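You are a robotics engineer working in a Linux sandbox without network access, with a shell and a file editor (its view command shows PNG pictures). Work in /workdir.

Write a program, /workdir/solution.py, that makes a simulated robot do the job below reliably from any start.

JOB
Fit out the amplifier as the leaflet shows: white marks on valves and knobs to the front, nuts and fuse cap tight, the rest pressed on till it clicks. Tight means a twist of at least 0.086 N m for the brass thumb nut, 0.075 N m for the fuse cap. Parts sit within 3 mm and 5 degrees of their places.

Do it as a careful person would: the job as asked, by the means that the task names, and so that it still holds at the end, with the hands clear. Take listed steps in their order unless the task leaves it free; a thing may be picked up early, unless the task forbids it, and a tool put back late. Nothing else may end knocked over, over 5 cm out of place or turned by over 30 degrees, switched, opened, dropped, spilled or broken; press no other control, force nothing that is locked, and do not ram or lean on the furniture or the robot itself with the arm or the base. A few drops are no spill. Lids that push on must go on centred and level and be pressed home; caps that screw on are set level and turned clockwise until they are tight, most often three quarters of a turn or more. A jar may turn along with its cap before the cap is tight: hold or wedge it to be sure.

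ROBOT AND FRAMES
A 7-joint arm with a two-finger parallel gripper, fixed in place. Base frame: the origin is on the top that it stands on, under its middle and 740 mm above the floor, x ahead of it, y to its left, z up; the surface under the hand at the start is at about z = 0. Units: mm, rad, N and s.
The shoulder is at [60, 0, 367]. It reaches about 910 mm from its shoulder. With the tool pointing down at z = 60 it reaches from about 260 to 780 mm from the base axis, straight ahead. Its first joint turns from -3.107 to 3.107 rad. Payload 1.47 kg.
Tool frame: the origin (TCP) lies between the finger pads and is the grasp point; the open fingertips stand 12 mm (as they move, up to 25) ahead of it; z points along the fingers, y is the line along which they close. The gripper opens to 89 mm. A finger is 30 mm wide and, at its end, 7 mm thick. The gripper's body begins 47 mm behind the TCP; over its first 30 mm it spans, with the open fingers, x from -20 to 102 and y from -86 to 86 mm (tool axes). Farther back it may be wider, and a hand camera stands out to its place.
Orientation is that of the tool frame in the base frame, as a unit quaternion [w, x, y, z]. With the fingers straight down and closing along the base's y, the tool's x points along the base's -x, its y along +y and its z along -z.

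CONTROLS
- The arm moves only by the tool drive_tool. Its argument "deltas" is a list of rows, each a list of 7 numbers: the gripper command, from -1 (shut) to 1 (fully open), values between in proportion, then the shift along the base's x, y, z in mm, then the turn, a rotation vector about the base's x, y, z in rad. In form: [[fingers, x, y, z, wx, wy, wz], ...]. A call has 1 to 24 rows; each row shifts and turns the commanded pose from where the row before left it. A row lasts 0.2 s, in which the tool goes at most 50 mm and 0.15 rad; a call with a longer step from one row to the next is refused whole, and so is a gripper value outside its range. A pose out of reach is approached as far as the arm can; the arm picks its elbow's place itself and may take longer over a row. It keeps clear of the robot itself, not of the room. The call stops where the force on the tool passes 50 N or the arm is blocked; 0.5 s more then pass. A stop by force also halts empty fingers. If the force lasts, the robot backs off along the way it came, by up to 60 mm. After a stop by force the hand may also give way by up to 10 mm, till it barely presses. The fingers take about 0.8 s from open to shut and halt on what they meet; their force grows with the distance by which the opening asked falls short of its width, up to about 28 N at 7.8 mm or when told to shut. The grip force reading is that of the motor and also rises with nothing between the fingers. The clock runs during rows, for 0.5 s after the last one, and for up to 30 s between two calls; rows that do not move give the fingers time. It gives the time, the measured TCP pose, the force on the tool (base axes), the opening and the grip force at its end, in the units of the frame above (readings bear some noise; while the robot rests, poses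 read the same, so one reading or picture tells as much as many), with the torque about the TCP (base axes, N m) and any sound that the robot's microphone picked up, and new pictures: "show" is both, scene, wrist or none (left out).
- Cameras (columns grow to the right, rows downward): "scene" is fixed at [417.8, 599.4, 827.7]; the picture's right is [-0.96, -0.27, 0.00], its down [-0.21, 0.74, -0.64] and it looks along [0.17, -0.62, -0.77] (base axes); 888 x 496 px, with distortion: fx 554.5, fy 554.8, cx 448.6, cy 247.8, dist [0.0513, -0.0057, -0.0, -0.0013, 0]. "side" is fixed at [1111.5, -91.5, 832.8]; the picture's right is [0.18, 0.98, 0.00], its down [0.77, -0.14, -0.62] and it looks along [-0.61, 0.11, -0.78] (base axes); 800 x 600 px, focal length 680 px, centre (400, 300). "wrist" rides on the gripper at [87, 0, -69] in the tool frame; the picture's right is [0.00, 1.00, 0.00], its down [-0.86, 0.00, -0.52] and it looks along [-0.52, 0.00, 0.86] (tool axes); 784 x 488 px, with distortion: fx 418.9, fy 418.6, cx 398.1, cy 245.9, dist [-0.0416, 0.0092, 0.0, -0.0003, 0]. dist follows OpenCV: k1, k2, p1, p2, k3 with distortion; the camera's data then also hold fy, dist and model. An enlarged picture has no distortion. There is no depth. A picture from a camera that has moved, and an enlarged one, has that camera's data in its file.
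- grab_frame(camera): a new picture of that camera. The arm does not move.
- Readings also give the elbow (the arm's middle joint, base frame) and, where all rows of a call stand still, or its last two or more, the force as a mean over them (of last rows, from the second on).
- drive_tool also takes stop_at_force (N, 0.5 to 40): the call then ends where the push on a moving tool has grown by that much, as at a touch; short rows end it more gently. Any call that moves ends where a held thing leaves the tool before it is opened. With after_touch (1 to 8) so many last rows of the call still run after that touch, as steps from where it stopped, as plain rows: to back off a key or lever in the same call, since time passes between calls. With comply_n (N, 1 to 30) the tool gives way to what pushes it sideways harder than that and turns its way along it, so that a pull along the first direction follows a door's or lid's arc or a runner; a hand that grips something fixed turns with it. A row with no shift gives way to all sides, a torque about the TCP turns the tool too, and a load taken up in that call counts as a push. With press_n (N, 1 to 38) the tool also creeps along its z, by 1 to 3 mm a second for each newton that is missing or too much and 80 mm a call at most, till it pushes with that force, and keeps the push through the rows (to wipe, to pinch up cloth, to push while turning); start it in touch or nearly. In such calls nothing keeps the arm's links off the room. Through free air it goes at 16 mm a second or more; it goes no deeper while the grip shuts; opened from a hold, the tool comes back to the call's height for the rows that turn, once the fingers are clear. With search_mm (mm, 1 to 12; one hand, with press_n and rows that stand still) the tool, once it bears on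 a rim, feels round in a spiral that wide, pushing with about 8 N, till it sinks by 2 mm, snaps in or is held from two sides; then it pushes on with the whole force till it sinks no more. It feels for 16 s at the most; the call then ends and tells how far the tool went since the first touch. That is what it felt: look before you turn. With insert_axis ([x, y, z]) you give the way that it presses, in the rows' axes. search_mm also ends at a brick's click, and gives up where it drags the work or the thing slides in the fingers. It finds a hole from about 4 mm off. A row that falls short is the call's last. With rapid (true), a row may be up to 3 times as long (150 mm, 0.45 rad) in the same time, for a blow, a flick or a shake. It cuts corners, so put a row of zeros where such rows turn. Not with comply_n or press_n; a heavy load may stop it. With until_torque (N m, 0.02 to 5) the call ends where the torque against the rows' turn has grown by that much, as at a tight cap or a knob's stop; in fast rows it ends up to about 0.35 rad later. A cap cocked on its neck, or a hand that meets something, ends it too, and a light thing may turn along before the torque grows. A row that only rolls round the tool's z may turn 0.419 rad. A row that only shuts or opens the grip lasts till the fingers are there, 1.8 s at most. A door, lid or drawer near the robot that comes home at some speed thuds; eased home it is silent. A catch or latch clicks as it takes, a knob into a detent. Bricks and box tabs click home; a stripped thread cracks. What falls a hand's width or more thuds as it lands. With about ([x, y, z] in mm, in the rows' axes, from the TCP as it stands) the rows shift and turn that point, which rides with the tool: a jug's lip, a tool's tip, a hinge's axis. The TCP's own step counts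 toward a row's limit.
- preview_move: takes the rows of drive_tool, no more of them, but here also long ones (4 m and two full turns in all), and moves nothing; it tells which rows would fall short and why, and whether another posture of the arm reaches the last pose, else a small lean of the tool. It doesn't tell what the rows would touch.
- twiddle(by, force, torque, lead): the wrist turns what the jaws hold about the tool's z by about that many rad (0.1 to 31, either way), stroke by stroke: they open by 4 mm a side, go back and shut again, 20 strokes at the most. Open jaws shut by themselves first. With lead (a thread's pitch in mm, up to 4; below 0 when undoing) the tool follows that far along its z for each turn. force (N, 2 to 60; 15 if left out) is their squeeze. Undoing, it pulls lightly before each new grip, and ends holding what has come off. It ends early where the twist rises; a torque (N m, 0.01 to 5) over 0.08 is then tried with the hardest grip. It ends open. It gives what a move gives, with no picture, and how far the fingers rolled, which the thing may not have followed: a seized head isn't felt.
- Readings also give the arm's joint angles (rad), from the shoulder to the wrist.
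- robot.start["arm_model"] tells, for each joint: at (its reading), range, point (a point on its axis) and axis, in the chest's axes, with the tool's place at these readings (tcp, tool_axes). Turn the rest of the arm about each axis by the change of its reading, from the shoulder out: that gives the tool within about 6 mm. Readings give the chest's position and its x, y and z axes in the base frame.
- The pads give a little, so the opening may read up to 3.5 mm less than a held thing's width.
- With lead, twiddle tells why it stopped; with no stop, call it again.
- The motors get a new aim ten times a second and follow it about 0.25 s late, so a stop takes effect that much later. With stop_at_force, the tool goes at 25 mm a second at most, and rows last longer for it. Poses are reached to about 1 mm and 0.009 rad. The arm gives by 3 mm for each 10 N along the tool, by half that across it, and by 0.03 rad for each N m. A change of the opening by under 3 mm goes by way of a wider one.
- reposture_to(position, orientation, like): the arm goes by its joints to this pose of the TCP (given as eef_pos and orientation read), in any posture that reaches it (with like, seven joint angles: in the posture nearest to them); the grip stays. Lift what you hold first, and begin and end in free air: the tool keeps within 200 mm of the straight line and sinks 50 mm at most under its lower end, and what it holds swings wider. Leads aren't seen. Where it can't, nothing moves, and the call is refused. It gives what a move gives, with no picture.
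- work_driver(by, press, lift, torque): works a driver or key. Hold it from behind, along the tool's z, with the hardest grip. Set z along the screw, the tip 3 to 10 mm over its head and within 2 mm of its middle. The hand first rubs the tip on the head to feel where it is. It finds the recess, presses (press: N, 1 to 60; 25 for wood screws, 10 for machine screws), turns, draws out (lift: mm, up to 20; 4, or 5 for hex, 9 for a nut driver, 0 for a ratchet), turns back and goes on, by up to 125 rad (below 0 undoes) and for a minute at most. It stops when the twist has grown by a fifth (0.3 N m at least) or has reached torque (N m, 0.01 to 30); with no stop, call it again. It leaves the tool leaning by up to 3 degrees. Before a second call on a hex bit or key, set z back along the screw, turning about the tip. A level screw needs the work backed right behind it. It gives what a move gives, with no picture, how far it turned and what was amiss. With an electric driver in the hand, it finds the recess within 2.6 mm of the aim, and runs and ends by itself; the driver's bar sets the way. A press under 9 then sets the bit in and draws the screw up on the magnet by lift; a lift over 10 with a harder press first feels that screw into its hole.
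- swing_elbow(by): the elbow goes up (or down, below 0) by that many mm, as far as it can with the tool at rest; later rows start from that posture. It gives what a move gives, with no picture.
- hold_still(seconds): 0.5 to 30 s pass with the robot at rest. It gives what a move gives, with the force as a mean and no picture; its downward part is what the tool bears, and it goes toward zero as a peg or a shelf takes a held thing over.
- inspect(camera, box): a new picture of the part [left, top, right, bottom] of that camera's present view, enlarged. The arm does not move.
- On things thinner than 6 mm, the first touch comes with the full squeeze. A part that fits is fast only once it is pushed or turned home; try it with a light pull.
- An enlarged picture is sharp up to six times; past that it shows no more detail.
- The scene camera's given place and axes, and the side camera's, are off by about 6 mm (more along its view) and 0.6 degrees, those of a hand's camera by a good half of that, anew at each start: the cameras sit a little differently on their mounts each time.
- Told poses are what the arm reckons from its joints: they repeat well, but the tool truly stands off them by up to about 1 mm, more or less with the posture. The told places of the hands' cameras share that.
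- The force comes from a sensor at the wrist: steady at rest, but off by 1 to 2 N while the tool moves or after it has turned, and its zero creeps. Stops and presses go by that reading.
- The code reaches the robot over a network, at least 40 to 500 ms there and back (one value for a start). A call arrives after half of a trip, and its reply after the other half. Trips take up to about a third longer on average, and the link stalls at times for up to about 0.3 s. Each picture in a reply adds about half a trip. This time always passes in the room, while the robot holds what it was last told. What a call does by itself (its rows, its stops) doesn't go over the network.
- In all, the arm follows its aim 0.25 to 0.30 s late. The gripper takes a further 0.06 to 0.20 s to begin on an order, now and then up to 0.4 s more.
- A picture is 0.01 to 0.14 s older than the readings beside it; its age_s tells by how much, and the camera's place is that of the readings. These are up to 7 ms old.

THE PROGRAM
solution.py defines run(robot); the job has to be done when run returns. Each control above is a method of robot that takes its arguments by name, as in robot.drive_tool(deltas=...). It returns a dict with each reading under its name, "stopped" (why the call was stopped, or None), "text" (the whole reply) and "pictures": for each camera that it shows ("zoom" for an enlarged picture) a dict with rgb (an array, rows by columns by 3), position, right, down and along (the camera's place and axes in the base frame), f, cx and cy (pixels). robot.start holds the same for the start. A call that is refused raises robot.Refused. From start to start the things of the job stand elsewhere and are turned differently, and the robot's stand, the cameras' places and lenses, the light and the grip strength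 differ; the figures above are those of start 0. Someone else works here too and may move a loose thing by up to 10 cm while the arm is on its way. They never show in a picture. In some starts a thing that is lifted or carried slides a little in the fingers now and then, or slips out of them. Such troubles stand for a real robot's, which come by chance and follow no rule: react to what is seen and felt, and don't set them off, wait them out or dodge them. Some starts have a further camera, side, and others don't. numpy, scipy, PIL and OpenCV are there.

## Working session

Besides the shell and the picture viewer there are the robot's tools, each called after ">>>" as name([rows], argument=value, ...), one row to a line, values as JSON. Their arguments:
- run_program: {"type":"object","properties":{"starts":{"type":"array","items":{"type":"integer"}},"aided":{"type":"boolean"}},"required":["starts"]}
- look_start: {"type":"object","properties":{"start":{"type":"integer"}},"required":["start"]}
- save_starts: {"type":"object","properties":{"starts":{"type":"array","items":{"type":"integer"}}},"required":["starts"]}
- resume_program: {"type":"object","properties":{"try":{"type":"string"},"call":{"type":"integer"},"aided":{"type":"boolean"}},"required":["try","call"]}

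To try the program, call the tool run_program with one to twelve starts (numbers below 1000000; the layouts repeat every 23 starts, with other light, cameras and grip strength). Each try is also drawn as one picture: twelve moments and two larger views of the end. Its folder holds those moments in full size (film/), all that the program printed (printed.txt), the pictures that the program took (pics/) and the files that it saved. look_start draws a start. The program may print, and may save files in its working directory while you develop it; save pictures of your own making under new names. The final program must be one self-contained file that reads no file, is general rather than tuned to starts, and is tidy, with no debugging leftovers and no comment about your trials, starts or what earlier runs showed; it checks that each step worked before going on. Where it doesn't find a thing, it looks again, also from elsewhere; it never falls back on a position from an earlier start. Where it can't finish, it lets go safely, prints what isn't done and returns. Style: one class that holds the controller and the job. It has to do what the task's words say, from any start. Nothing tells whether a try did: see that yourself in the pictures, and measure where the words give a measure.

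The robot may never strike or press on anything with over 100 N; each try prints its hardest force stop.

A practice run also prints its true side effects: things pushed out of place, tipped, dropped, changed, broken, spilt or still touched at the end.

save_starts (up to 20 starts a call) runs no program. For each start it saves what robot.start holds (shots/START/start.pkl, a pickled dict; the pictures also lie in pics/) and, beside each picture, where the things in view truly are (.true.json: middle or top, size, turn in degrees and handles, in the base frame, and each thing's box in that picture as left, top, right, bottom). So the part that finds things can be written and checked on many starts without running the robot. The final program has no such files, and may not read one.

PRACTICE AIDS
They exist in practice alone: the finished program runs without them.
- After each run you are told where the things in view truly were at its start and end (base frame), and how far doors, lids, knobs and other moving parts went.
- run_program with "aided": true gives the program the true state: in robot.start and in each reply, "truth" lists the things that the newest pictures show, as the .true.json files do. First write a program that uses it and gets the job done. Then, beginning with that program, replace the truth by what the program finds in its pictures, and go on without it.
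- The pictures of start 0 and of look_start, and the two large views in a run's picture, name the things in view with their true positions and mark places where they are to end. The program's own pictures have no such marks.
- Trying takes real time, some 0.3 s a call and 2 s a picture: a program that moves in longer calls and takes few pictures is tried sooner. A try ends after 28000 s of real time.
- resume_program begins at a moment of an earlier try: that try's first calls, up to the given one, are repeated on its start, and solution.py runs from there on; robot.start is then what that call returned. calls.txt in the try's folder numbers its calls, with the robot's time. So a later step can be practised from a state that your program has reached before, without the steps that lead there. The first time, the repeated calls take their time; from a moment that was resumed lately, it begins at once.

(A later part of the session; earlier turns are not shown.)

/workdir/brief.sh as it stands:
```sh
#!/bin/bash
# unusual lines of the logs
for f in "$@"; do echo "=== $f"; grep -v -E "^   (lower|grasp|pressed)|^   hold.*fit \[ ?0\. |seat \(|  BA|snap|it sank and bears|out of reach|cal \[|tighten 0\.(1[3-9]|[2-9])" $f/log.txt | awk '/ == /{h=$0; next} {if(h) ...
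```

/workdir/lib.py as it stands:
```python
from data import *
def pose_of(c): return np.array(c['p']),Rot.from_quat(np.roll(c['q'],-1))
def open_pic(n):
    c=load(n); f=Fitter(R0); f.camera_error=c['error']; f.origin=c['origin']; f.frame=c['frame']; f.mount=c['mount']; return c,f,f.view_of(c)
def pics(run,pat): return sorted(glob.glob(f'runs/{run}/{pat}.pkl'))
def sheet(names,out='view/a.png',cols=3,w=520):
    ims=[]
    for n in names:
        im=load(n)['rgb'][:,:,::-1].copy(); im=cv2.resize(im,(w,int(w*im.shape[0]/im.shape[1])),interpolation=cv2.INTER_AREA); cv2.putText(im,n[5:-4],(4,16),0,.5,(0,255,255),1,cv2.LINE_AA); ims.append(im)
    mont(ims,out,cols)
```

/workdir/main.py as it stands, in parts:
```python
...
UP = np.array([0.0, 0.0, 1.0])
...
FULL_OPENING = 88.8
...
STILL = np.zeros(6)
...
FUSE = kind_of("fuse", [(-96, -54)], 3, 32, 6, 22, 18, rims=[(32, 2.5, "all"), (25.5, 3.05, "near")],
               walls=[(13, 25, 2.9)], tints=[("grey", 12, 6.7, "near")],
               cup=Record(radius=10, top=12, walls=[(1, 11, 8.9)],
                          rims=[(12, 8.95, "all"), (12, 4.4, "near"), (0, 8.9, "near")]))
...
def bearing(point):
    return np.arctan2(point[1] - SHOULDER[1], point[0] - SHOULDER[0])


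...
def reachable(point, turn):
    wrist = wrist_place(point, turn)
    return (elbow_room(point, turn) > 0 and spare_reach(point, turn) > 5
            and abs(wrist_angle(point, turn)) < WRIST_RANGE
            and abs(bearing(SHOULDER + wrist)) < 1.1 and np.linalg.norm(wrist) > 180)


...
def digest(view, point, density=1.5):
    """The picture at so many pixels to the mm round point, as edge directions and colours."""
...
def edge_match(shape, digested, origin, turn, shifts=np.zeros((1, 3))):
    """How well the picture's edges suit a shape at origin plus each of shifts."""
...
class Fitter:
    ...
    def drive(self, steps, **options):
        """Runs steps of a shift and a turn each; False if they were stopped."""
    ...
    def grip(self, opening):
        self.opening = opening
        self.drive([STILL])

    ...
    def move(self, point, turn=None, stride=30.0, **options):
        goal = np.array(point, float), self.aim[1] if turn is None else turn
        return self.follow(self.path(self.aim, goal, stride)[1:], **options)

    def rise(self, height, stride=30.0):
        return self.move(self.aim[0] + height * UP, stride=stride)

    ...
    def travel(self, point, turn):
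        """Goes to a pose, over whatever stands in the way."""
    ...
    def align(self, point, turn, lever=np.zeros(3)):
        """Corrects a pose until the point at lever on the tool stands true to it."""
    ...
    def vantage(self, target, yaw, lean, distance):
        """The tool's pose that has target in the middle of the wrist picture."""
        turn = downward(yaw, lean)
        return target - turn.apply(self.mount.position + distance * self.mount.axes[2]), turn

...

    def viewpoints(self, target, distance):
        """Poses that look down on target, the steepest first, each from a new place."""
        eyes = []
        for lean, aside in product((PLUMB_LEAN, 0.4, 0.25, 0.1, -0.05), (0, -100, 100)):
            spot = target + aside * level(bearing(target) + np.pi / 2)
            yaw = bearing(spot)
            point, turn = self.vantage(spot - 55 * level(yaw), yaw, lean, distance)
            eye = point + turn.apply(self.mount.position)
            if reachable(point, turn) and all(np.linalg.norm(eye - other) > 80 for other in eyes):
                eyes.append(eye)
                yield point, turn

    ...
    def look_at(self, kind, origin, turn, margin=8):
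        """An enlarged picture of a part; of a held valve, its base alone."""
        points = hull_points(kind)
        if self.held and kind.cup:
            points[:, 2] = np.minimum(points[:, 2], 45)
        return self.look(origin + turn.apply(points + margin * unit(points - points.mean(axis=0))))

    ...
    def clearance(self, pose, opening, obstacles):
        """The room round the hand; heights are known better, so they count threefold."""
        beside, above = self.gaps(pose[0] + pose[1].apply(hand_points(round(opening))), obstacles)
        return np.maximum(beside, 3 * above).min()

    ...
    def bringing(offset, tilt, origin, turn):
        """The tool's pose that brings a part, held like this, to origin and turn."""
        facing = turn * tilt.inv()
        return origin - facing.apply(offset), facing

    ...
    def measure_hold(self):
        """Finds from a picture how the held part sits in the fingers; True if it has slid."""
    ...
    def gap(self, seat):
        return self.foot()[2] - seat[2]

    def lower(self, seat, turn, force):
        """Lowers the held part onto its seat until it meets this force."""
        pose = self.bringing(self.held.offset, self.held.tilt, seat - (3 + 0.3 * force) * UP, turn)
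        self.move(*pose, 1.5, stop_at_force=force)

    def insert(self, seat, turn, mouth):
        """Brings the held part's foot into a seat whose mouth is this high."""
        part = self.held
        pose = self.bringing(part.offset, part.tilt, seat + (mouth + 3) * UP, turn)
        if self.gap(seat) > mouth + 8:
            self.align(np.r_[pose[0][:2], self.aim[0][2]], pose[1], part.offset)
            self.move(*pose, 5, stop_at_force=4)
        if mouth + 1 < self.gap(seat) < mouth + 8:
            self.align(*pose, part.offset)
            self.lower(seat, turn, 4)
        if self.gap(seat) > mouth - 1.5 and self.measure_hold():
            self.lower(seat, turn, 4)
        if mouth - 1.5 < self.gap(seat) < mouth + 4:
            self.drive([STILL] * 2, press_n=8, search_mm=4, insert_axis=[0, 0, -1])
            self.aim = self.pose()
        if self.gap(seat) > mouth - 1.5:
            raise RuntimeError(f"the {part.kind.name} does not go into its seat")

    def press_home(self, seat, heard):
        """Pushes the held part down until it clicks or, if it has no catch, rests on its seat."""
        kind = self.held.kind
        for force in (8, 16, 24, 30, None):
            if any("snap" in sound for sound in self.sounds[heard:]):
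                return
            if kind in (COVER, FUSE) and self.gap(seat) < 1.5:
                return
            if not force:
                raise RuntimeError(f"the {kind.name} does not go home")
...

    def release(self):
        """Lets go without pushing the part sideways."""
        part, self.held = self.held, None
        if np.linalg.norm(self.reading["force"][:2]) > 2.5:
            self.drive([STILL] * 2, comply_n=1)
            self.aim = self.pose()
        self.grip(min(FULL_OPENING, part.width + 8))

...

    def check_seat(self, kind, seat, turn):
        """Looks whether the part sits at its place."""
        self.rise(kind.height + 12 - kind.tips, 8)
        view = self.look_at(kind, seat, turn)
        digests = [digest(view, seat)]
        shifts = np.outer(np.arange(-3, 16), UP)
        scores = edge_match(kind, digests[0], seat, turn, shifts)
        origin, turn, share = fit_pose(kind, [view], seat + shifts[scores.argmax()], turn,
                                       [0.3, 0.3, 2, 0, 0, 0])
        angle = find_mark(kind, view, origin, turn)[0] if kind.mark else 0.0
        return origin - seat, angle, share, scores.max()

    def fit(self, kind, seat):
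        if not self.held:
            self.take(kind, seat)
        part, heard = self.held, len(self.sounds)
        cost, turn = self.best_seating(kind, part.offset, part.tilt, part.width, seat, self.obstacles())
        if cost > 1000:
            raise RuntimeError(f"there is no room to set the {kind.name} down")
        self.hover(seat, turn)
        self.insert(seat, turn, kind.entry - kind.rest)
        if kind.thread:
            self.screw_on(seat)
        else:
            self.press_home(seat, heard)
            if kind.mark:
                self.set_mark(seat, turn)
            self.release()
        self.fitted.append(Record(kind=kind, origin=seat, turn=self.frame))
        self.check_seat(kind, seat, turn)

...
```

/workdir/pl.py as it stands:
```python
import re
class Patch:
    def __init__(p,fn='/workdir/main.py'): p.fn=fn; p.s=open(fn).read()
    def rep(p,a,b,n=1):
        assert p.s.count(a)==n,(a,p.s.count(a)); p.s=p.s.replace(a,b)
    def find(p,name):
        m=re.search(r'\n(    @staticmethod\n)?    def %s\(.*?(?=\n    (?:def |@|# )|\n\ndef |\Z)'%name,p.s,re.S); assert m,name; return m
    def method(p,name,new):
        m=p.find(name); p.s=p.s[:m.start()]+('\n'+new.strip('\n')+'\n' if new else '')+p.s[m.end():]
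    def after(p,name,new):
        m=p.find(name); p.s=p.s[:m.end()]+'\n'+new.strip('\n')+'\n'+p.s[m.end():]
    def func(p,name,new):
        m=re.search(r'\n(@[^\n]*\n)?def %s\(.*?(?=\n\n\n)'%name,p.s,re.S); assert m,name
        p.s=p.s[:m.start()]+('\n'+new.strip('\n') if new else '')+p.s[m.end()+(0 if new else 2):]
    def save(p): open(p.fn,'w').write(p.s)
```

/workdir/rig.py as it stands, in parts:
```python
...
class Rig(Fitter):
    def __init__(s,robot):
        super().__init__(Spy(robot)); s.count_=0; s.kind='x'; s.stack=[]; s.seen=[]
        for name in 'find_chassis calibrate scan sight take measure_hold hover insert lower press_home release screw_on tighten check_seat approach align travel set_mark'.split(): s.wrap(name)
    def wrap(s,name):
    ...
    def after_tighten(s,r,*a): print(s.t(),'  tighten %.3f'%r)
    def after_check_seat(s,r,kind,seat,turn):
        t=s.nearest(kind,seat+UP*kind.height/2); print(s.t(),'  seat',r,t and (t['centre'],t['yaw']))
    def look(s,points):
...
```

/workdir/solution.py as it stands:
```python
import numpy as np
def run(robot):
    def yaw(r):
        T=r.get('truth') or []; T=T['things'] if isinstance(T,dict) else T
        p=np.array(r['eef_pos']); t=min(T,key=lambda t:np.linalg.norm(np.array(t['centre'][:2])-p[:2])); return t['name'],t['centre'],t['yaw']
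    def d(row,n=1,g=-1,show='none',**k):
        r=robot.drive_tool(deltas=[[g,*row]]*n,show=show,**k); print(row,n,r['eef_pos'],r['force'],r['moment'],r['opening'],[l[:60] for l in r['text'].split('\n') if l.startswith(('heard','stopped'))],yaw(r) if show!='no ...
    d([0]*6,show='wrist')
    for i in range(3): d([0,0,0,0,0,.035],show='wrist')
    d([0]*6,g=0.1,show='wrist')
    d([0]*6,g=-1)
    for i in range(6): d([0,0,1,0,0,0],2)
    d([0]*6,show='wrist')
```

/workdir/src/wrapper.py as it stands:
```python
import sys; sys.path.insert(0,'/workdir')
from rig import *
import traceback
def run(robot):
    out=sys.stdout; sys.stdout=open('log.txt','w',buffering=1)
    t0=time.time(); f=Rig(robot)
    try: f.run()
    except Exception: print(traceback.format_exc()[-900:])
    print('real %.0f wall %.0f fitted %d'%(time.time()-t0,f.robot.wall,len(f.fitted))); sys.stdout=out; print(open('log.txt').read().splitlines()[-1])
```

```bash
cd /workdir && cp main.py src/main_v3.py && cat > p2.py <<'E'
from pl import *
p=Patch()
p.method('insert','''
    def insert(self, seat, turn, mouth):
        """Brings the held part's foot into a seat whose mouth is this high."""
        part = self.held
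        inside = mouth - (2 if part.kind.thread else 4)
        pose = self.bringing(part.offset, part.tilt, seat + (mouth + 3) * UP, turn)
        if self.gap(seat) > mouth + 8:
            self.align(np.r_[pose[0][:2], self.aim[0][2]], pose[1], part.offset)
            self.move(*pose, 5, stop_at_force=4)
        if mouth + 1 < self.gap(seat) < mouth + 8:
            self.align(*pose, part.offset)
            self.lower(seat, turn, 4)
        if self.gap(seat) > inside:
            self.measure_hold()
            self.lower(seat, turn, 9)
        if inside < self.gap(seat) < mouth + 4:
            self.drive([STILL] * 2, press_n=10, search_mm=4, insert_axis=[0, 0, -1])
            self.relax()
        if self.gap(seat) > inside:
            raise RuntimeError(f"the {part.kind.name} does not go into its seat")

    def relax(self):
        """Gives way to whatever pushes the hand sideways."""
        if np.linalg.norm(self.reading["force"][:2]) > 2.5:
            self.drive([STILL] * 2, comply_n=1)
        self.aim = self.pose()
''')
p.method('release','''
    def release(self):
        part, self.held = self.held, None
        self.relax()
        self.grip(min(FULL_OPENING, part.width + 8))
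''')
p.after('viewpoints','''
    def circle_round(self, target):
        """Goes to places close over target, each on another side of it."""
        eyes, obstacles = [], self.obstacles()
        for aside, lean, distance in product((0, 2.1, -2.1, 1.2, -1.2, 2.6, -2.6), (0.1, 0.4),
                                             (180, 220, 260)):
            pose = self.vantage(target, bearing(target) + aside, lean, distance)
            ray = pose[1].apply(self.mount.axes[2])
            if (reachable(*pose) and all(np.linalg.norm(ray - other) > 0.4 for other in eyes)
                    and self.clearance(pose, FULL_OPENING, obstacles) > 60):
                eyes.append(ray)
                self.opening = FULL_OPENING
                self.travel(*pose)
                yield
''')
p.method('check_seat','''
    def seems_seated(self, kind, seat, turn):
        heights = np.arange(-3, 16)
        digested = digest(self.look_at(kind, seat, turn), seat, 3 if kind is FUSE else 1.5)
        scores = edge_match(kind, digested, seat, turn, np.outer(heights, UP))
        self.debug = scores.max(), heights[scores.argmax()]
        return scores.max() > 0.35 and heights[scores.argmax()] <= 3

    def check_seat(self, kind, seat, turn):
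        """Counts the part as fitted if it is seen at its place, from here or from elsewhere."""
        self.fitted.append(Record(kind=kind, origin=seat, turn=self.frame))
        self.rise(kind.height + 12 - kind.tips, 8)
        if not (self.seems_seated(kind, seat, turn)
                or any(self.seems_seated(kind, seat, turn) for _ in self.circle_round(seat))):
            self.fitted.pop()
            raise RuntimeError(f"the {kind.name} does not sit at its place")
''')
p.rep('''        self.fitted.append(Record(kind=kind, origin=seat, turn=self.frame))
        self.check_seat(kind, seat, turn)''','''        self.check_seat(kind, seat, turn)''')
p.save()
p=Patch('/workdir/rig.py')
p.rep("screw_on tighten check_seat","screw_on tighten seems_seated")
p.rep("def after_check_seat(s,r,kind,seat,turn):","def after_seems_seated(s,r,kind,seat,turn):")
p.rep("'  seat',r,t and","'  seat' if r else '  UNSEATED','(%.2f %d)'%s.debug,t and")
p.save()
E
python3 p2.py && cp src/wrapper.py solution.py && python3 -c "import rig" && sed -n '/def seems_seated/,/def put_back/p' main.py
```

```text
    def seems_seated(self, kind, seat, turn):
        heights = np.arange(-3, 16)
        digested = digest(self.look_at(kind, seat, turn), seat, 3 if kind is FUSE else 1.5)
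        scores = edge_match(kind, digested, seat, turn, np.outer(heights, UP))
        self.debug = scores.max(), heights[scores.argmax()]
        return scores.max() > 0.35 and heights[scores.argmax()] <= 3

    def check_seat(self, kind, seat, turn):
        """Counts the part as fitted if it is seen at its place, from here or from elsewhere."""
        self.fitted.append(Record(kind=kind, origin=seat, turn=self.frame))
        self.rise(kind.height + 12 - kind.tips, 8)
        if not (self.seems_seated(kind, seat, turn)
                or any(self.seems_seated(kind, seat, turn) for _ in self.circle_round(seat))):
            self.fitted.pop()
            raise RuntimeError(f"the {kind.name} does not sit at its place")

    def fit(self, kind, seat):
        if not self.held:
            self.take(kind, seat)
        part, heard = self.held, len(self.sounds)
        cost, turn = self.best_seating(kind, part.offset, part.tilt, part.width, seat, self.obstacles())
        if cost > 1000:
            raise RuntimeError(f"there is no room to set the {kind.name} down")
        self.hover(seat, turn)
        self.insert(seat, turn, kind.entry - kind.rest)
        if kind.thread:
            self.screw_on(seat)
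        else:
            self.press_home(seat, heard)
            if kind.mark:
                self.set_mark(seat, turn)
            self.release()
        self.check_seat(kind, seat, turn)

    def put_back(self):
```

>>> run_program(starts=[11,12,14,16,19,21,8,15], aided=true)

```text
start 11: the program ran to its end; ended at 1178 s after 857 calls; force stops 0; side effects: none; picture: runs/024_start11/film.png
truly, at the start (base frame, mm): transformer cover middle [583.0, -215.0, 36.0], turned 138.0 degrees; long fuse middle [711.0, -74.0, 28.0], turned 135.0 degrees; brass thumb nut middle [640.0, -279.0, 19.0], turned 135.0 degrees; blue can capacitor middle [297.0, 64.0, 36.0], turned 135.0 degrees; small valve middle [636.0, -148.0, 53.0], turned 170.0 degrees; large valve middle [687.0, -199.0, 64.0], turned 114.0 degrees; valve guard middle [750.0, -254.0, 50.0], turned 135.0 degrees; brass thumb nut middle [679.0, -318.0, 19.0], turned 135.0 degrees; blue can capacitor middle [244.0, 117.0, 36.0], turned 135.0 degrees; small valve middle [368.0, 120.0, 53.0], turned 85.0 degrees; large valve middle [317.0, 171.0, 64.0], turned 165.0 degrees; valve guard middle [262.0, 233.0, 50.0], turned 135.0 degrees; fuse cap middle [757.0, -120.0, 24.0], turned 135.0 degrees; red lamp lens middle [803.0, -166.0, 20.0], turned 135.0 degrees; large volume knob middle [435.0, 202.0, 22.0], turned 175.0 degrees; small input knob middle [382.0, 255.0, 21.0], turned 110.0 degrees
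truly, at the end (base frame, mm): transformer cover middle [457.0, -59.0, 86.0], turned 135.0 degrees; brass thumb nut middle [472.0, -75.0, 116.0], turned -134.0 degrees; blue can capacitor middle [520.0, -123.0, 86.0], turned 115.0 degrees; small valve middle [523.0, -37.0, 103.0], turned 135.0 degrees; large valve middle [564.0, -79.0, 114.0], turned 134.0 degrees; valve guard middle [564.0, -79.0, 100.0], turned 145.0 degrees; brass thumb nut middle [441.0, -44.0, 116.0], turned -150.0 degrees; blue can capacitor middle [393.0, 4.0, 86.0], turned 5.0 degrees; small valve middle [479.0, 7.0, 103.0], turned 135.0 degrees; large valve middle [437.0, 48.0, 114.0], turned 136.0 degrees; valve guard middle [437.0, 48.0, 100.0], turned 95.0 degrees; fuse cap middle [607.0, -45.0, 86.0], turned 155.0 degrees; red lamp lens middle [576.0, -14.0, 70.0], turned 32.0 degrees; large volume knob middle [539.0, 23.0, 75.0], turned 135.0 degrees; small input knob middle [489.0, 72.0, 74.0], turned 135.0 degrees; amplifier chassis middle [495.0, -21.0, 65.0], turned 135.0 degrees
real 1840 wall 21 fitted 16

start 12: the program ran to its end; ended at 942 s after 776 calls; force stops 0; side effects: none; picture: runs/024_start12/film.png
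truly, at the start (base frame, mm): transformer cover middle [583.0, -215.0, 36.0], turned 138.0 degrees; long fuse middle [711.0, -74.0, 28.0], turned 135.0 degrees; brass thumb nut middle [640.0, -279.0, 19.0], turned 135.0 degrees; blue can capacitor middle [297.0, 64.0, 36.0], turned 135.0 degrees; small valve middle [636.0, -148.0, 53.0], turned 170.0 degrees; large valve middle [687.0, -199.0, 64.0], turned 114.0 degrees; valve guard middle [750.0, -254.0, 50.0], turned 135.0 degrees; brass thumb nut middle [679.0, -318.0, 19.0], turned 135.0 degrees; blue can capacitor middle [244.0, 117.0, 36.0], turned 135.0 degrees; small valve middle [368.0, 120.0, 53.0], turned 85.0 degrees; large valve middle [317.0, 171.0, 64.0], turned 165.0 degrees; valve guard middle [262.0, 233.0, 50.0], turned 135.0 degrees; fuse cap middle [757.0, -120.0, 24.0], turned 135.0 degrees; red lamp lens middle [803.0, -166.0, 20.0], turned 135.0 degrees; large volume knob middle [435.0, 202.0, 22.0], turned 175.0 degrees; small input knob middle [382.0, 255.0, 21.0], turned 110.0 degrees
truly, at the end (base frame, mm): transformer cover middle [458.0, -59.0, 86.0], turned 135.0 degrees; brass thumb nut middle [473.0, -75.0, 116.0], turned -142.0 degrees; blue can capacitor middle [521.0, -123.0, 86.0], turned 124.0 degrees; small valve middle [523.0, -37.0, 103.0], turned 135.0 degrees; large valve middle [564.0, -79.0, 114.0], turned 135.0 degrees; valve guard middle [564.0, -79.0, 100.0], turned 145.0 degrees; brass thumb nut middle [441.0, -44.0, 116.0], turned -147.0 degrees; blue can capacitor middle [393.0, 4.0, 86.0], turned -5.0 degrees; small valve middle [479.0, 7.0, 103.0], turned 135.0 degrees; large valve middle [437.0, 48.0, 114.0], turned 136.0 degrees; valve guard middle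 [437.0, 48.0, 100.0], turned -175.0 degrees; fuse cap middle [607.0, -45.0, 86.0], turned 157.0 degrees; red lamp lens middle [576.0, -14.0, 70.0], turned 30.0 degrees; large volume knob middle [539.0, 23.0, 75.0], turned 135.0 degrees; small input knob middle [489.0, 72.0, 74.0], turned 135.0 degrees; amplifier chassis middle [495.0, -21.0, 65.0], turned 135.0 degrees
real 1588 wall 32 fitted 16

start 14: the program ran to its end; ended at 1090 s after 774 calls; force stops 0; side effects: none; picture: runs/024_start14/film.png
truly, at the start (base frame, mm): transformer cover middle [583.0, -215.0, 36.0], turned 138.0 degrees; long fuse middle [711.0, -74.0, 28.0], turned 135.0 degrees; brass thumb nut middle [640.0, -279.0, 19.0], turned 135.0 degrees; blue can capacitor middle [297.0, 64.0, 36.0], turned 135.0 degrees; small valve middle [636.0, -148.0, 53.0], turned 170.0 degrees; large valve middle [687.0, -199.0, 64.0], turned 114.0 degrees; valve guard middle [750.0, -254.0, 50.0], turned 135.0 degrees; brass thumb nut middle [679.0, -318.0, 19.0], turned 135.0 degrees; blue can capacitor middle [244.0, 117.0, 36.0], turned 135.0 degrees; small valve middle [368.0, 120.0, 53.0], turned 85.0 degrees; large valve middle [317.0, 171.0, 64.0], turned 165.0 degrees; valve guard middle [262.0, 233.0, 50.0], turned 135.0 degrees; fuse cap middle [757.0, -120.0, 24.0], turned 135.0 degrees; red lamp lens middle [803.0, -166.0, 20.0], turned 135.0 degrees; large volume knob middle [435.0, 202.0, 22.0], turned 175.0 degrees; small input knob middle [382.0, 255.0, 21.0], turned 110.0 degrees
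truly, at the end (base frame, mm): transformer cover middle [457.0, -60.0, 86.0], turned 135.0 degrees; long fuse middle [606.0, -45.0, 78.0], turned 125.0 degrees; brass thumb nut middle [472.0, -75.0, 116.0], turned -143.0 degrees; blue can capacitor middle [520.0, -123.0, 86.0], turned 125.0 degrees; small valve middle [522.0, -37.0, 103.0], turned 135.0 degrees; large valve middle [564.0, -79.0, 114.0], turned 142.0 degrees; valve guard middle [564.0, -79.0, 100.0], turned -115.0 degrees; brass thumb nut middle [441.0, -44.0, 116.0], turned -149.0 degrees; blue can capacitor middle [393.0, 4.0, 86.0], turned 6.0 degrees; small valve middle [478.0, 6.0, 103.0], turned 135.0 degrees; large valve middle [437.0, 48.0, 114.0], turned 136.0 degrees; valve guard middle [437.0, 48.0, 100.0], turned -175.0 degrees; fuse cap middle [607.0, -45.0, 86.0], turned 156.0 degrees; red lamp lens middle [575.0, -14.0, 70.0], turned 65.0 degrees; large volume knob middle [539.0, 23.0, 75.0], turned 135.0 degrees; small input knob middle [489.0, 72.0, 74.0], turned 135.0 degrees
real 1776 wall 31 fitted 16

start 16: the program ran to its end; ended at 1007 s after 797 calls; force stops 0; side effects: none; picture: runs/024_start16/film.png
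truly, at the start (base frame, mm): transformer cover middle [583.0, -215.0, 36.0], turned 138.0 degrees; long fuse middle [711.0, -74.0, 28.0], turned 135.0 degrees; brass thumb nut middle [640.0, -279.0, 19.0], turned 135.0 degrees; blue can capacitor middle [297.0, 64.0, 36.0], turned 135.0 degrees; small valve middle [636.0, -148.0, 53.0], turned 170.0 degrees; large valve middle [687.0, -199.0, 64.0], turned 114.0 degrees; valve guard middle [750.0, -254.0, 50.0], turned 135.0 degrees; brass thumb nut middle [679.0, -318.0, 19.0], turned 135.0 degrees; blue can capacitor middle [244.0, 117.0, 36.0], turned 135.0 degrees; small valve middle [368.0, 120.0, 53.0], turned 85.0 degrees; large valve middle [317.0, 171.0, 64.0], turned 165.0 degrees; valve guard middle [262.0, 233.0, 50.0], turned 135.0 degrees; fuse cap middle [757.0, -120.0, 24.0], turned 135.0 degrees; red lamp lens middle [803.0, -166.0, 20.0], turned 135.0 degrees; large volume knob middle [435.0, 202.0, 22.0], turned 175.0 degrees; small input knob middle [382.0, 255.0, 21.0], turned 110.0 degrees
truly, at the end (base frame, mm): transformer cover middle [458.0, -59.0, 86.0], turned 135.0 degrees; long fuse middle [607.0, -45.0, 78.0], turned 135.0 degrees; brass thumb nut middle [473.0, -75.0, 116.0], turned -137.0 degrees; blue can capacitor middle [521.0, -123.0, 86.0], turned 125.0 degrees; small valve middle [523.0, -37.0, 103.0], turned 135.0 degrees; large valve middle [564.0, -79.0, 114.0], turned 134.0 degrees; valve guard middle [564.0, -79.0, 100.0], turned -115.0 degrees; brass thumb nut middle [441.0, -44.0, 116.0], turned -151.0 degrees; blue can capacitor middle [393.0, 4.0, 86.0], turned -5.0 degrees; small valve middle [479.0, 6.0, 103.0], turned 135.0 degrees; large valve middle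 [437.0, 48.0, 114.0], turned 136.0 degrees; valve guard middle [437.0, 48.0, 100.0], turned 85.0 degrees; fuse cap middle [607.0, -45.0, 86.0], turned 155.0 degrees; red lamp lens middle [576.0, -14.0, 70.0], turned 45.0 degrees; large volume knob middle [539.0, 23.0, 75.0], turned 135.0 degrees; small input knob middle [489.0, 72.0, 74.0], turned 135.0 degrees
real 1630 wall 22 fitted 16

start 19: the program ran to its end; ended at 958 s after 788 calls; force stops 0; side effects: none; picture: runs/024_start19/film.png
truly, at the start (base frame, mm): transformer cover middle [583.0, -215.0, 36.0], turned 138.0 degrees; long fuse middle [711.0, -74.0, 28.0], turned 135.0 degrees; brass thumb nut middle [640.0, -279.0, 19.0], turned 135.0 degrees; blue can capacitor middle [297.0, 64.0, 36.0], turned 135.0 degrees; small valve middle [636.0, -148.0, 53.0], turned 170.0 degrees; large valve middle [687.0, -199.0, 64.0], turned 114.0 degrees; valve guard middle [750.0, -254.0, 50.0], turned 135.0 degrees; brass thumb nut middle [679.0, -318.0, 19.0], turned 135.0 degrees; blue can capacitor middle [244.0, 117.0, 36.0], turned 135.0 degrees; small valve middle [368.0, 120.0, 53.0], turned 85.0 degrees; large valve middle [317.0, 171.0, 64.0], turned 165.0 degrees; valve guard middle [262.0, 233.0, 50.0], turned 135.0 degrees; fuse cap middle [757.0, -120.0, 24.0], turned 135.0 degrees; red lamp lens middle [803.0, -166.0, 20.0], turned 135.0 degrees; large volume knob middle [435.0, 202.0, 22.0], turned 175.0 degrees; small input knob middle [382.0, 255.0, 21.0], turned 110.0 degrees
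truly, at the end (base frame, mm): transformer cover middle [458.0, -59.0, 86.0], turned 135.0 degrees; long fuse middle [607.0, -45.0, 78.0], turned 156.0 degrees; brass thumb nut middle [472.0, -75.0, 116.0], turned -141.0 degrees; blue can capacitor middle [521.0, -123.0, 86.0], turned 125.0 degrees; small valve middle [523.0, -37.0, 103.0], turned 135.0 degrees; large valve middle [564.0, -79.0, 114.0], turned 135.0 degrees; valve guard middle [564.0, -79.0, 100.0], turned 145.0 degrees; brass thumb nut middle [441.0, -44.0, 116.0], turned -163.0 degrees; blue can capacitor middle [393.0, 4.0, 86.0], turned 5.0 degrees; small valve middle [479.0, 7.0, 103.0], turned 135.0 degrees; large valve middle [437.0, 48.0, 114.0], turned 136.0 degrees; valve guard middle [437.0, 48.0, 100.0], turned 85.0 degrees; fuse cap middle [607.0, -45.0, 86.0], turned 155.0 degrees; red lamp lens middle [576.0, -14.0, 70.0], turned 33.0 degrees; large volume knob middle [436.0, 202.0, 22.0], turned 156.0 degrees; small input knob middle [382.0, 255.0, 21.0], turned 110.0 degrees
real 1599 wall 27 fitted 14

start 21: the program ran to its end; ended at 998 s after 789 calls; force stops 0; side effects: none; picture: runs/024_start21/film.png
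truly, at the start (base frame, mm): transformer cover middle [583.0, -215.0, 36.0], turned 138.0 degrees; long fuse middle [711.0, -74.0, 28.0], turned 135.0 degrees; brass thumb nut middle [640.0, -279.0, 19.0], turned 135.0 degrees; blue can capacitor middle [297.0, 64.0, 36.0], turned 135.0 degrees; small valve middle [636.0, -148.0, 53.0], turned 170.0 degrees; large valve middle [687.0, -199.0, 64.0], turned 114.0 degrees; valve guard middle [750.0, -254.0, 50.0], turned 135.0 degrees; brass thumb nut middle [679.0, -318.0, 19.0], turned 135.0 degrees; blue can capacitor middle [244.0, 117.0, 36.0], turned 135.0 degrees; small valve middle [368.0, 120.0, 53.0], turned 85.0 degrees; large valve middle [317.0, 171.0, 64.0], turned 165.0 degrees; valve guard middle [262.0, 233.0, 50.0], turned 135.0 degrees; fuse cap middle [757.0, -120.0, 24.0], turned 135.0 degrees; red lamp lens middle [803.0, -166.0, 20.0], turned 135.0 degrees; large volume knob middle [435.0, 202.0, 22.0], turned 175.0 degrees; small input knob middle [382.0, 255.0, 21.0], turned 110.0 degrees
truly, at the end (base frame, mm): transformer cover middle [458.0, -59.0, 86.0], turned 135.0 degrees; long fuse middle [607.0, -45.0, 78.0], turned 135.0 degrees; brass thumb nut middle [472.0, -75.0, 116.0], turned -132.0 degrees; blue can capacitor middle [521.0, -123.0, 86.0], turned 125.0 degrees; small valve middle [522.0, -37.0, 103.0], turned 135.0 degrees; large valve middle [564.0, -79.0, 114.0], turned 135.0 degrees; valve guard middle [564.0, -79.0, 100.0], turned -115.0 degrees; brass thumb nut middle [441.0, -44.0, 116.0], turned -149.0 degrees; blue can capacitor middle [393.0, 4.0, 86.0], turned -5.0 degrees; small valve middle [479.0, 6.0, 103.0], turned 135.0 degrees; large valve middle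 [437.0, 48.0, 114.0], turned 136.0 degrees; valve guard middle [437.0, 48.0, 100.0], turned -175.0 degrees; fuse cap middle [607.0, -45.0, 86.0], turned 155.0 degrees; red lamp lens middle [575.0, -14.0, 70.0], turned 44.0 degrees; large volume knob middle [539.0, 23.0, 75.0], turned 135.0 degrees; small input knob middle [489.0, 72.0, 74.0], turned 135.0 degrees
real 1600 wall 45 fitted 16

start 8: the program ran to its end; ended at 1154 s after 861 calls; force stops 0; side effects: none; picture: runs/024_start8/film.png
truly, at the start (base frame, mm): transformer cover middle [583.0, -215.0, 36.0], turned 138.0 degrees; long fuse middle [711.0, -74.0, 28.0], turned 135.0 degrees; brass thumb nut middle [640.0, -279.0, 19.0], turned 135.0 degrees; blue can capacitor middle [297.0, 64.0, 36.0], turned 135.0 degrees; small valve middle [636.0, -148.0, 53.0], turned 170.0 degrees; large valve middle [687.0, -199.0, 64.0], turned 114.0 degrees; valve guard middle [750.0, -254.0, 50.0], turned 135.0 degrees; brass thumb nut middle [679.0, -318.0, 19.0], turned 135.0 degrees; blue can capacitor middle [244.0, 117.0, 36.0], turned 135.0 degrees; small valve middle [368.0, 120.0, 53.0], turned 85.0 degrees; large valve middle [317.0, 171.0, 64.0], turned 165.0 degrees; valve guard middle [262.0, 233.0, 50.0], turned 135.0 degrees; fuse cap middle [757.0, -120.0, 24.0], turned 135.0 degrees; red lamp lens middle [803.0, -166.0, 20.0], turned 135.0 degrees; large volume knob middle [435.0, 202.0, 22.0], turned 175.0 degrees; small input knob middle [382.0, 255.0, 21.0], turned 110.0 degrees
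truly, at the end (base frame, mm): transformer cover middle [457.0, -59.0, 86.0], turned 135.0 degrees; long fuse middle [607.0, -45.0, 78.0], turned 135.0 degrees; brass thumb nut middle [472.0, -75.0, 116.0], turned -140.0 degrees; blue can capacitor middle [521.0, -123.0, 86.0], turned 125.0 degrees; small valve middle [523.0, -37.0, 103.0], turned 135.0 degrees; large valve middle [564.0, -79.0, 114.0], turned 134.0 degrees; valve guard middle [564.0, -79.0, 100.0], turned 145.0 degrees; brass thumb nut middle [441.0, -44.0, 116.0], turned -153.0 degrees; blue can capacitor middle [393.0, 4.0, 86.0], turned 5.0 degrees; small valve middle [479.0, 7.0, 103.0], turned 135.0 degrees; large valve middle [437.0, 48.0, 114.0], turned 136.0 degrees; valve guard middle [437.0, 48.0, 100.0], turned -175.0 degrees; fuse cap middle [607.0, -45.0, 86.0], turned 157.0 degrees; red lamp lens middle [576.0, -14.0, 70.0], turned 27.0 degrees; large volume knob middle [539.0, 23.0, 75.0], turned 135.0 degrees; small input knob middle [489.0, 72.0, 74.0], turned 135.0 degrees
real 1860 wall 46 fitted 16

start 15: the program ran to its end; ended at 986 s after 778 calls; force stops 0; side effects: none; picture: runs/024_start15/film.png
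truly, at the start (base frame, mm): transformer cover middle [583.0, -215.0, 36.0], turned 138.0 degrees; long fuse middle [711.0, -74.0, 28.0], turned 135.0 degrees; brass thumb nut middle [640.0, -279.0, 19.0], turned 135.0 degrees; blue can capacitor middle [297.0, 64.0, 36.0], turned 135.0 degrees; small valve middle [636.0, -148.0, 53.0], turned 170.0 degrees; large valve middle [687.0, -199.0, 64.0], turned 114.0 degrees; valve guard middle [750.0, -254.0, 50.0], turned 135.0 degrees; brass thumb nut middle [679.0, -318.0, 19.0], turned 135.0 degrees; blue can capacitor middle [244.0, 117.0, 36.0], turned 135.0 degrees; small valve middle [368.0, 120.0, 53.0], turned 85.0 degrees; large valve middle [317.0, 171.0, 64.0], turned 165.0 degrees; valve guard middle [262.0, 233.0, 50.0], turned 135.0 degrees; fuse cap middle [757.0, -120.0, 24.0], turned 135.0 degrees; red lamp lens middle [803.0, -166.0, 20.0], turned 135.0 degrees; large volume knob middle [435.0, 202.0, 22.0], turned 175.0 degrees; small input knob middle [382.0, 255.0, 21.0], turned 110.0 degrees
truly, at the end (base frame, mm): transformer cover middle [457.0, -58.0, 86.0], turned 135.0 degrees; long fuse middle [607.0, -45.0, 78.0], turned 141.0 degrees; brass thumb nut middle [473.0, -75.0, 116.0], turned -138.0 degrees; blue can capacitor middle [521.0, -123.0, 86.0], turned 125.0 degrees; small valve middle [523.0, -37.0, 103.0], turned 135.0 degrees; large valve middle [565.0, -79.0, 114.0], turned 135.0 degrees; valve guard middle [565.0, -79.0, 100.0], turned 145.0 degrees; brass thumb nut middle [441.0, -44.0, 116.0], turned -146.0 degrees; blue can capacitor middle [393.0, 4.0, 86.0], turned 5.0 degrees; small valve middle [479.0, 7.0, 103.0], turned 135.0 degrees; large valve middle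 [437.0, 48.0, 114.0], turned 136.0 degrees; valve guard middle [437.0, 48.0, 100.0], turned 85.0 degrees; fuse cap middle [607.0, -45.0, 86.0], turned 155.0 degrees; red lamp lens middle [576.0, -14.0, 70.0], turned 31.0 degrees; large volume knob middle [539.0, 23.0, 75.0], turned 135.0 degrees; small input knob middle [489.0, 72.0, 74.0], turned 135.0 degrees
real 1681 wall 21 fitted 16
```

```bash
cd /workdir && sed -i 's/seat \\(|/  seat \\(|   mark -?[01]\\.|/' brief.sh && W=170 ./brief.sh runs/024_start{11,14,19,8} | grep -v "survey (1, -1)\|tighten 0.0" | head -90
```

```text
=== runs/024_start11
[57 t102] == brass thumb nut [-22.  62.  47.]
[176 t279] == brass thumb nut [22. 62. 47.]
[444 t658] == large valve [-90.   0.   0.]
   hold [ 4.15 -0.14 73.08] tilt [-142.14    3.72    0.33] op 31.5 fit [ 1.    0.32  0.56 -4.35 -0.36 -0.37] true-est [ 0.23  0.6  -1.49] yaw -1.6
the large valve slid in the fingers
   TROUBLE at [-262.04   -1.48   46.82] 1.99 times; it has an f, cx and cy of its own
[598 t868] == fuse cap [-96. -54.  12.]
[828 t1141] == small knob [ 70. -54.   3.]
real 1840 wall 21 fitted 16
=== runs/024_start14
[54 t97] == brass thumb nut [-22.  62.  47.]
[381 t586] == large valve [-90.  -0.   0.]
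      # 407 t 622.6 heard: pop
[481 t732] == fuse [-96. -54.   0.]
   hold [ 1.68 -0.56 45.31] tilt [-89.95  -0.26  -0.19] op 6.4 fit [ 1.    0.68  0.86 -1.68 -0.49  1.48] true-est [-0.57  1.65  0.8 ] yaw -0.1
[505 t762] == fuse cap [-96. -54.  12.]
[736 t1038] == small knob [ 70. -54.   3.]
   !! ELSEWHERE [739 t1043] ['take', 'approach', 'sight'] {'name': 'small input knob', 'centre': [347.0, 323.0, 23.0], 'yaw': 135.0, 'tilt': 1, 'foot_top_z': [13.0, 32.0]
the small knob is no longer where it was
   TROUBLE at [ 273.45 -106.25    8.85] 2.69 times; it has an f, cx and cy of its own
   !! ELSEWHERE [743 t1049] ['scan'] {'name': 'small input knob', 'centre': [339.0, 337.0, 21.0], 'yaw': 140.0, 'tilt': 0, 'foot_top_z': [12.0, 30.0]} [ 362.19 -136.85  -
[747 t1054] survey (np.float64(1.0),) sk(362,-135 0.58)
[747 t1054] == small knob [ 70. -54.   3.]
      # 768 t 1082.9 the tool went since the first touch: [-0.9, -0.3, -9.5]
real 1776 wall 31 fitted 16
=== runs/024_start19
[61 t92] == brass thumb nut [-22.  62.  47.]
[188 t255] == brass thumb nut [22. 62. 47.]
[543 t703] == fuse [-96. -54.   0.]
   hold [-0.45  0.25 46.24] tilt [-89.98  -0.13  -0.2 ] op 6.0 fit [  0.     0.84   0.73   7.22  -0.08 -14.51] true-est [ 0.31 -0.23 -1.93] yaw 23.0
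      # 572 t 738.1 the tool went since the first touch: [-2.3, 0.0, -0.2]
[575 t741] == fuse cap [-96. -54.  12.]
[748 t913]   tighten 0.100
[777 t945] == large knob [  0. -54.   3.]
   hold [-0.49  0.61 53.44] tilt [-67.98  -3.31   0.07] op 13.6 fit [  1.     0.23   0.63   0.17   0.63 -25.44] true-est [ 0.06  0.07 -0.96] yaw 2.3
the large knob slid in the fingers
   TROUBLE at [ 199.97 -107.4     3.4 ] 1.92 times; it has an f, cx and cy of its own
      ## 05, -0.01] | opening: 0.0 | grasp_force: 21.9 | joint angles: [0.019, 0.476, 0.407, 2.372, -0.517, 0.374, -0.623] | elbow: [236.9, 23.9, 604.8] | joints allow a 
      # 787 t 956.6 stopped in row 2: the held thing left the tool; the commanded pose is now the measured one
Stopped: the large knob slipped out of the fingers.
Not done: large knob, small knob
real 1599 wall 27 fitted 14
=== runs/024_start8
[58 t102] == brass thumb nut [-22.  62.  47.]
[184 t286] == brass thumb nut [22. 62. 47.]
[340 t494]   tighten 0.100
[601 t849] == fuse cap [-96. -54.  12.]
[835 t1120] == small knob [ 70. -54.   3.]
real 1860 wall 46 fitted 16
```

```bash
cd /workdir && sed -n '/== large valve \[-90/,/== large valve \[90/p' runs/024_start14/log.txt | cut -c1-220; ls runs/024_start14/*lv* | head -14; sed -n '/== large knob/,$p' runs/024_start19/log.txt | cut -c1-220;  grep -h "mark" runs/024_*/log.txt | awk '{printf "%s ", $2}'
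```

```text
[381 t586] == large valve [-90.  -0.   0.]
   grasp [-261.96   -1.82  -50.  ] turn -20.4 yaw -23 lean 0 cost 10
   hold [-0.3   0.47 72.17] tilt [-141.48   -0.38    0.  ] op 31.2 fit [ 0.    0.63  0.59 -0.44 -0.03 -0.27] true-est [ 0.62  0.15 -0.57] yaw -0.3
   hold [ 0.1   0.06 72.17] tilt [-141.48   -0.43   -0.05] op 31.6 fit [ 0.    0.53  0.49 -0.8  -0.02 -0.89] true-est [ 0.98  0.79 -0.16] yaw 6.6
   hold [-0.32  0.13 72.15] tilt [-141.48    0.19    0.03] op 31.6 fit [ 0.    0.53  0.51  1.29 -0.01 -1.02] true-est [ 0.8   0.97 -0.24] yaw 7.2
      # 405 t 621.0 heard: snap
   lower 0.0 xy [ 0.02 -0.13] [0.2, 2.1, -0.9]
   pressed [ 0.02 -0.13  0.01] [0.2, 2.1, -0.9]
   hold [-0.58  0.41 72.18] tilt [-141.48   -0.26    0.15] op 31.6 fit [ 0.    0.61  0.62  0.99 -0.08 -2.16] true-est [ 1.03 -0.27 -0.17] yaw 6.7
   mark 0.2
      # 407 t 622.6 heard: pop
[409 t625]   seat (0.71 0) ([564.0, -79.0, 114.0], 142.0)
[409 t625] == large valve [90. -0.  0.]
runs/024_start14/071_lv_sight.pkl
runs/024_start14/072_lv_sight.pkl
runs/024_start14/073_lv_sight.pkl
runs/024_start14/074_lv_sight.pkl
runs/024_start14/075_lv_sight.pkl
runs/024_start14/076_lv_measure_hold.pkl
runs/024_start14/077_lv_measure_hold.pkl
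runs/024_start14/078_lv_measure_hold.pkl
runs/024_start14/079_lv_measure_hold.pkl
runs/024_start14/080_lv_seems_seated.pkl
runs/024_start14/081_lv_sight.pkl
runs/024_start14/082_lv_sight.pkl
runs/024_start14/083_lv_sight.pkl
runs/024_start14/084_lv_measure_hold.pkl
[777 t945] == large knob [  0. -54.   3.]
   grasp [ 199.9  -107.04  -50.  ] turn 40.1 yaw 86 lean 0 cost 22
   hold [-0.49  0.61 53.44] tilt [-67.98  -3.31   0.07] op 13.6 fit [  1.     0.23   0.63   0.17   0.63 -25.44] true-est [ 0.06  0.07 -0.96] yaw 2.3
the large knob slid in the fingers
   TROUBLE at [ 199.97 -107.4     3.4 ] 1.92 times; it has an f, cx and cy of its own
      ## 05, -0.01] | opening: 0.0 | grasp_force: 21.9 | joint angles: [0.019, 0.476, 0.407, 2.372, -0.517, 0.374, -0.623] | elbow: [236.9, 23.9, 604.8] | joints allow a turn about the tool's z of: [4.887, -2.793] | ches
      # 787 t 956.6 stopped in row 2: the held thing left the tool; the commanded pose is now the measured one
Stopped: the large knob slipped out of the fingers.
Not done: large knob, small knob
real 1599 wall 27 fitted 14
0.0 0.2 -0.7 0.7 -0.1 0.1 -0.1 -0.3 0.1 0.8 0.2 0.5 -0.2 0.0 0.2 0.6 -0.0 0.4 -0.4 0.1 0.3 0.4 -0.3 0.0 -0.3 0.2 -0.6 1.1 -0.2 -0.3 -0.2 0.1 -0.5 -0.5 -0.5 -0.2 -0.2 0.9 -0.2 0.6 -0.3 -0.1 -0.3 1.2 -0.1 0.3 
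```

```bash
cd /workdir && grep -E "^(40[2-9]) " runs/024_start14/trace.txt | cut -c1-260; grep -c pop runs/024_*/log.txt; python3 -c "
from lib import *
sheet(['runs/024_start14/%s.pkl'%n for n in '075_lv_sight 076_lv_measure_hold 077_lv_measure_hold 078_lv_measure_hold 079_lv_measure_hold 080_lv_seems_seated'.split()])"
```

```text
402 hover t 616.0 n 4 g -1.00 [ -0.39  -0.69 -18.49   0.    -0.    -0.  ] {'stop_at_force': 4} p [562.7, -78.8, 153.9] F [0.0, -0.2, -0.6] M [0.03, -0.01, 0.0] op 31.6 27.5 el [208.9, -65.1, 617.0] drive_tool q7 0.133 []
404 insert/align t 617.3 n 1 g -1.00 [ 0.98 -0.05 -2.96  0.    0.01  0.  ] {} p [563.6, -79.5, 150.7] F [0.0, -0.2, -0.5] M [0.04, 0.01, 0.01] op 31.6 28.2 el [211.9, -67.0, 614.0] drive_tool q7 0.129 []
405 insert/lower t 621.0 n 15 g -1.00 [ -0.08   0.29 -21.05  -0.     0.     0.  ] {'stop_at_force': 4} p [563.4, -78.5, 134.0] F [0.2, 2.1, -0.9] M [-0.47, -0.06, -0.02] op 31.6 28.3 el [220.0, -69.0, 608.0] drive_tool q7 0.152 ['heard: snap', "stopped in row 
407 release t 622.6 n 1 g -0.12 [0. 0. 0. 0. 0. 0.] {} p [563.7, -79.4, 134.5] F [-0.1, 0.2, 0.2] M [-0.05, -0.01, 0.0] op 39.6 0.1 el [220.0, -70.0, 608.0] drive_tool q7 0.141 ['heard: pop']
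408  t 625.2 n 9 g -0.12 [ 0.  0. 69.  0.  0.  0.] {} p [563.6, -79.6, 204.3] F [0.0, 0.3, 0.0] M [-0.05, 0.0, 0.0] op 39.6 0.1 el [186.1, -53.0, 631.1] drive_tool q7 0.073 []
runs/024_start11/log.txt:0
runs/024_start12/log.txt:2
runs/024_start14/log.txt:1
runs/024_start15/log.txt:0
runs/024_start16/log.txt:0
runs/024_start19/log.txt:0
runs/024_start21/log.txt:0
runs/024_start8/log.txt:0
```

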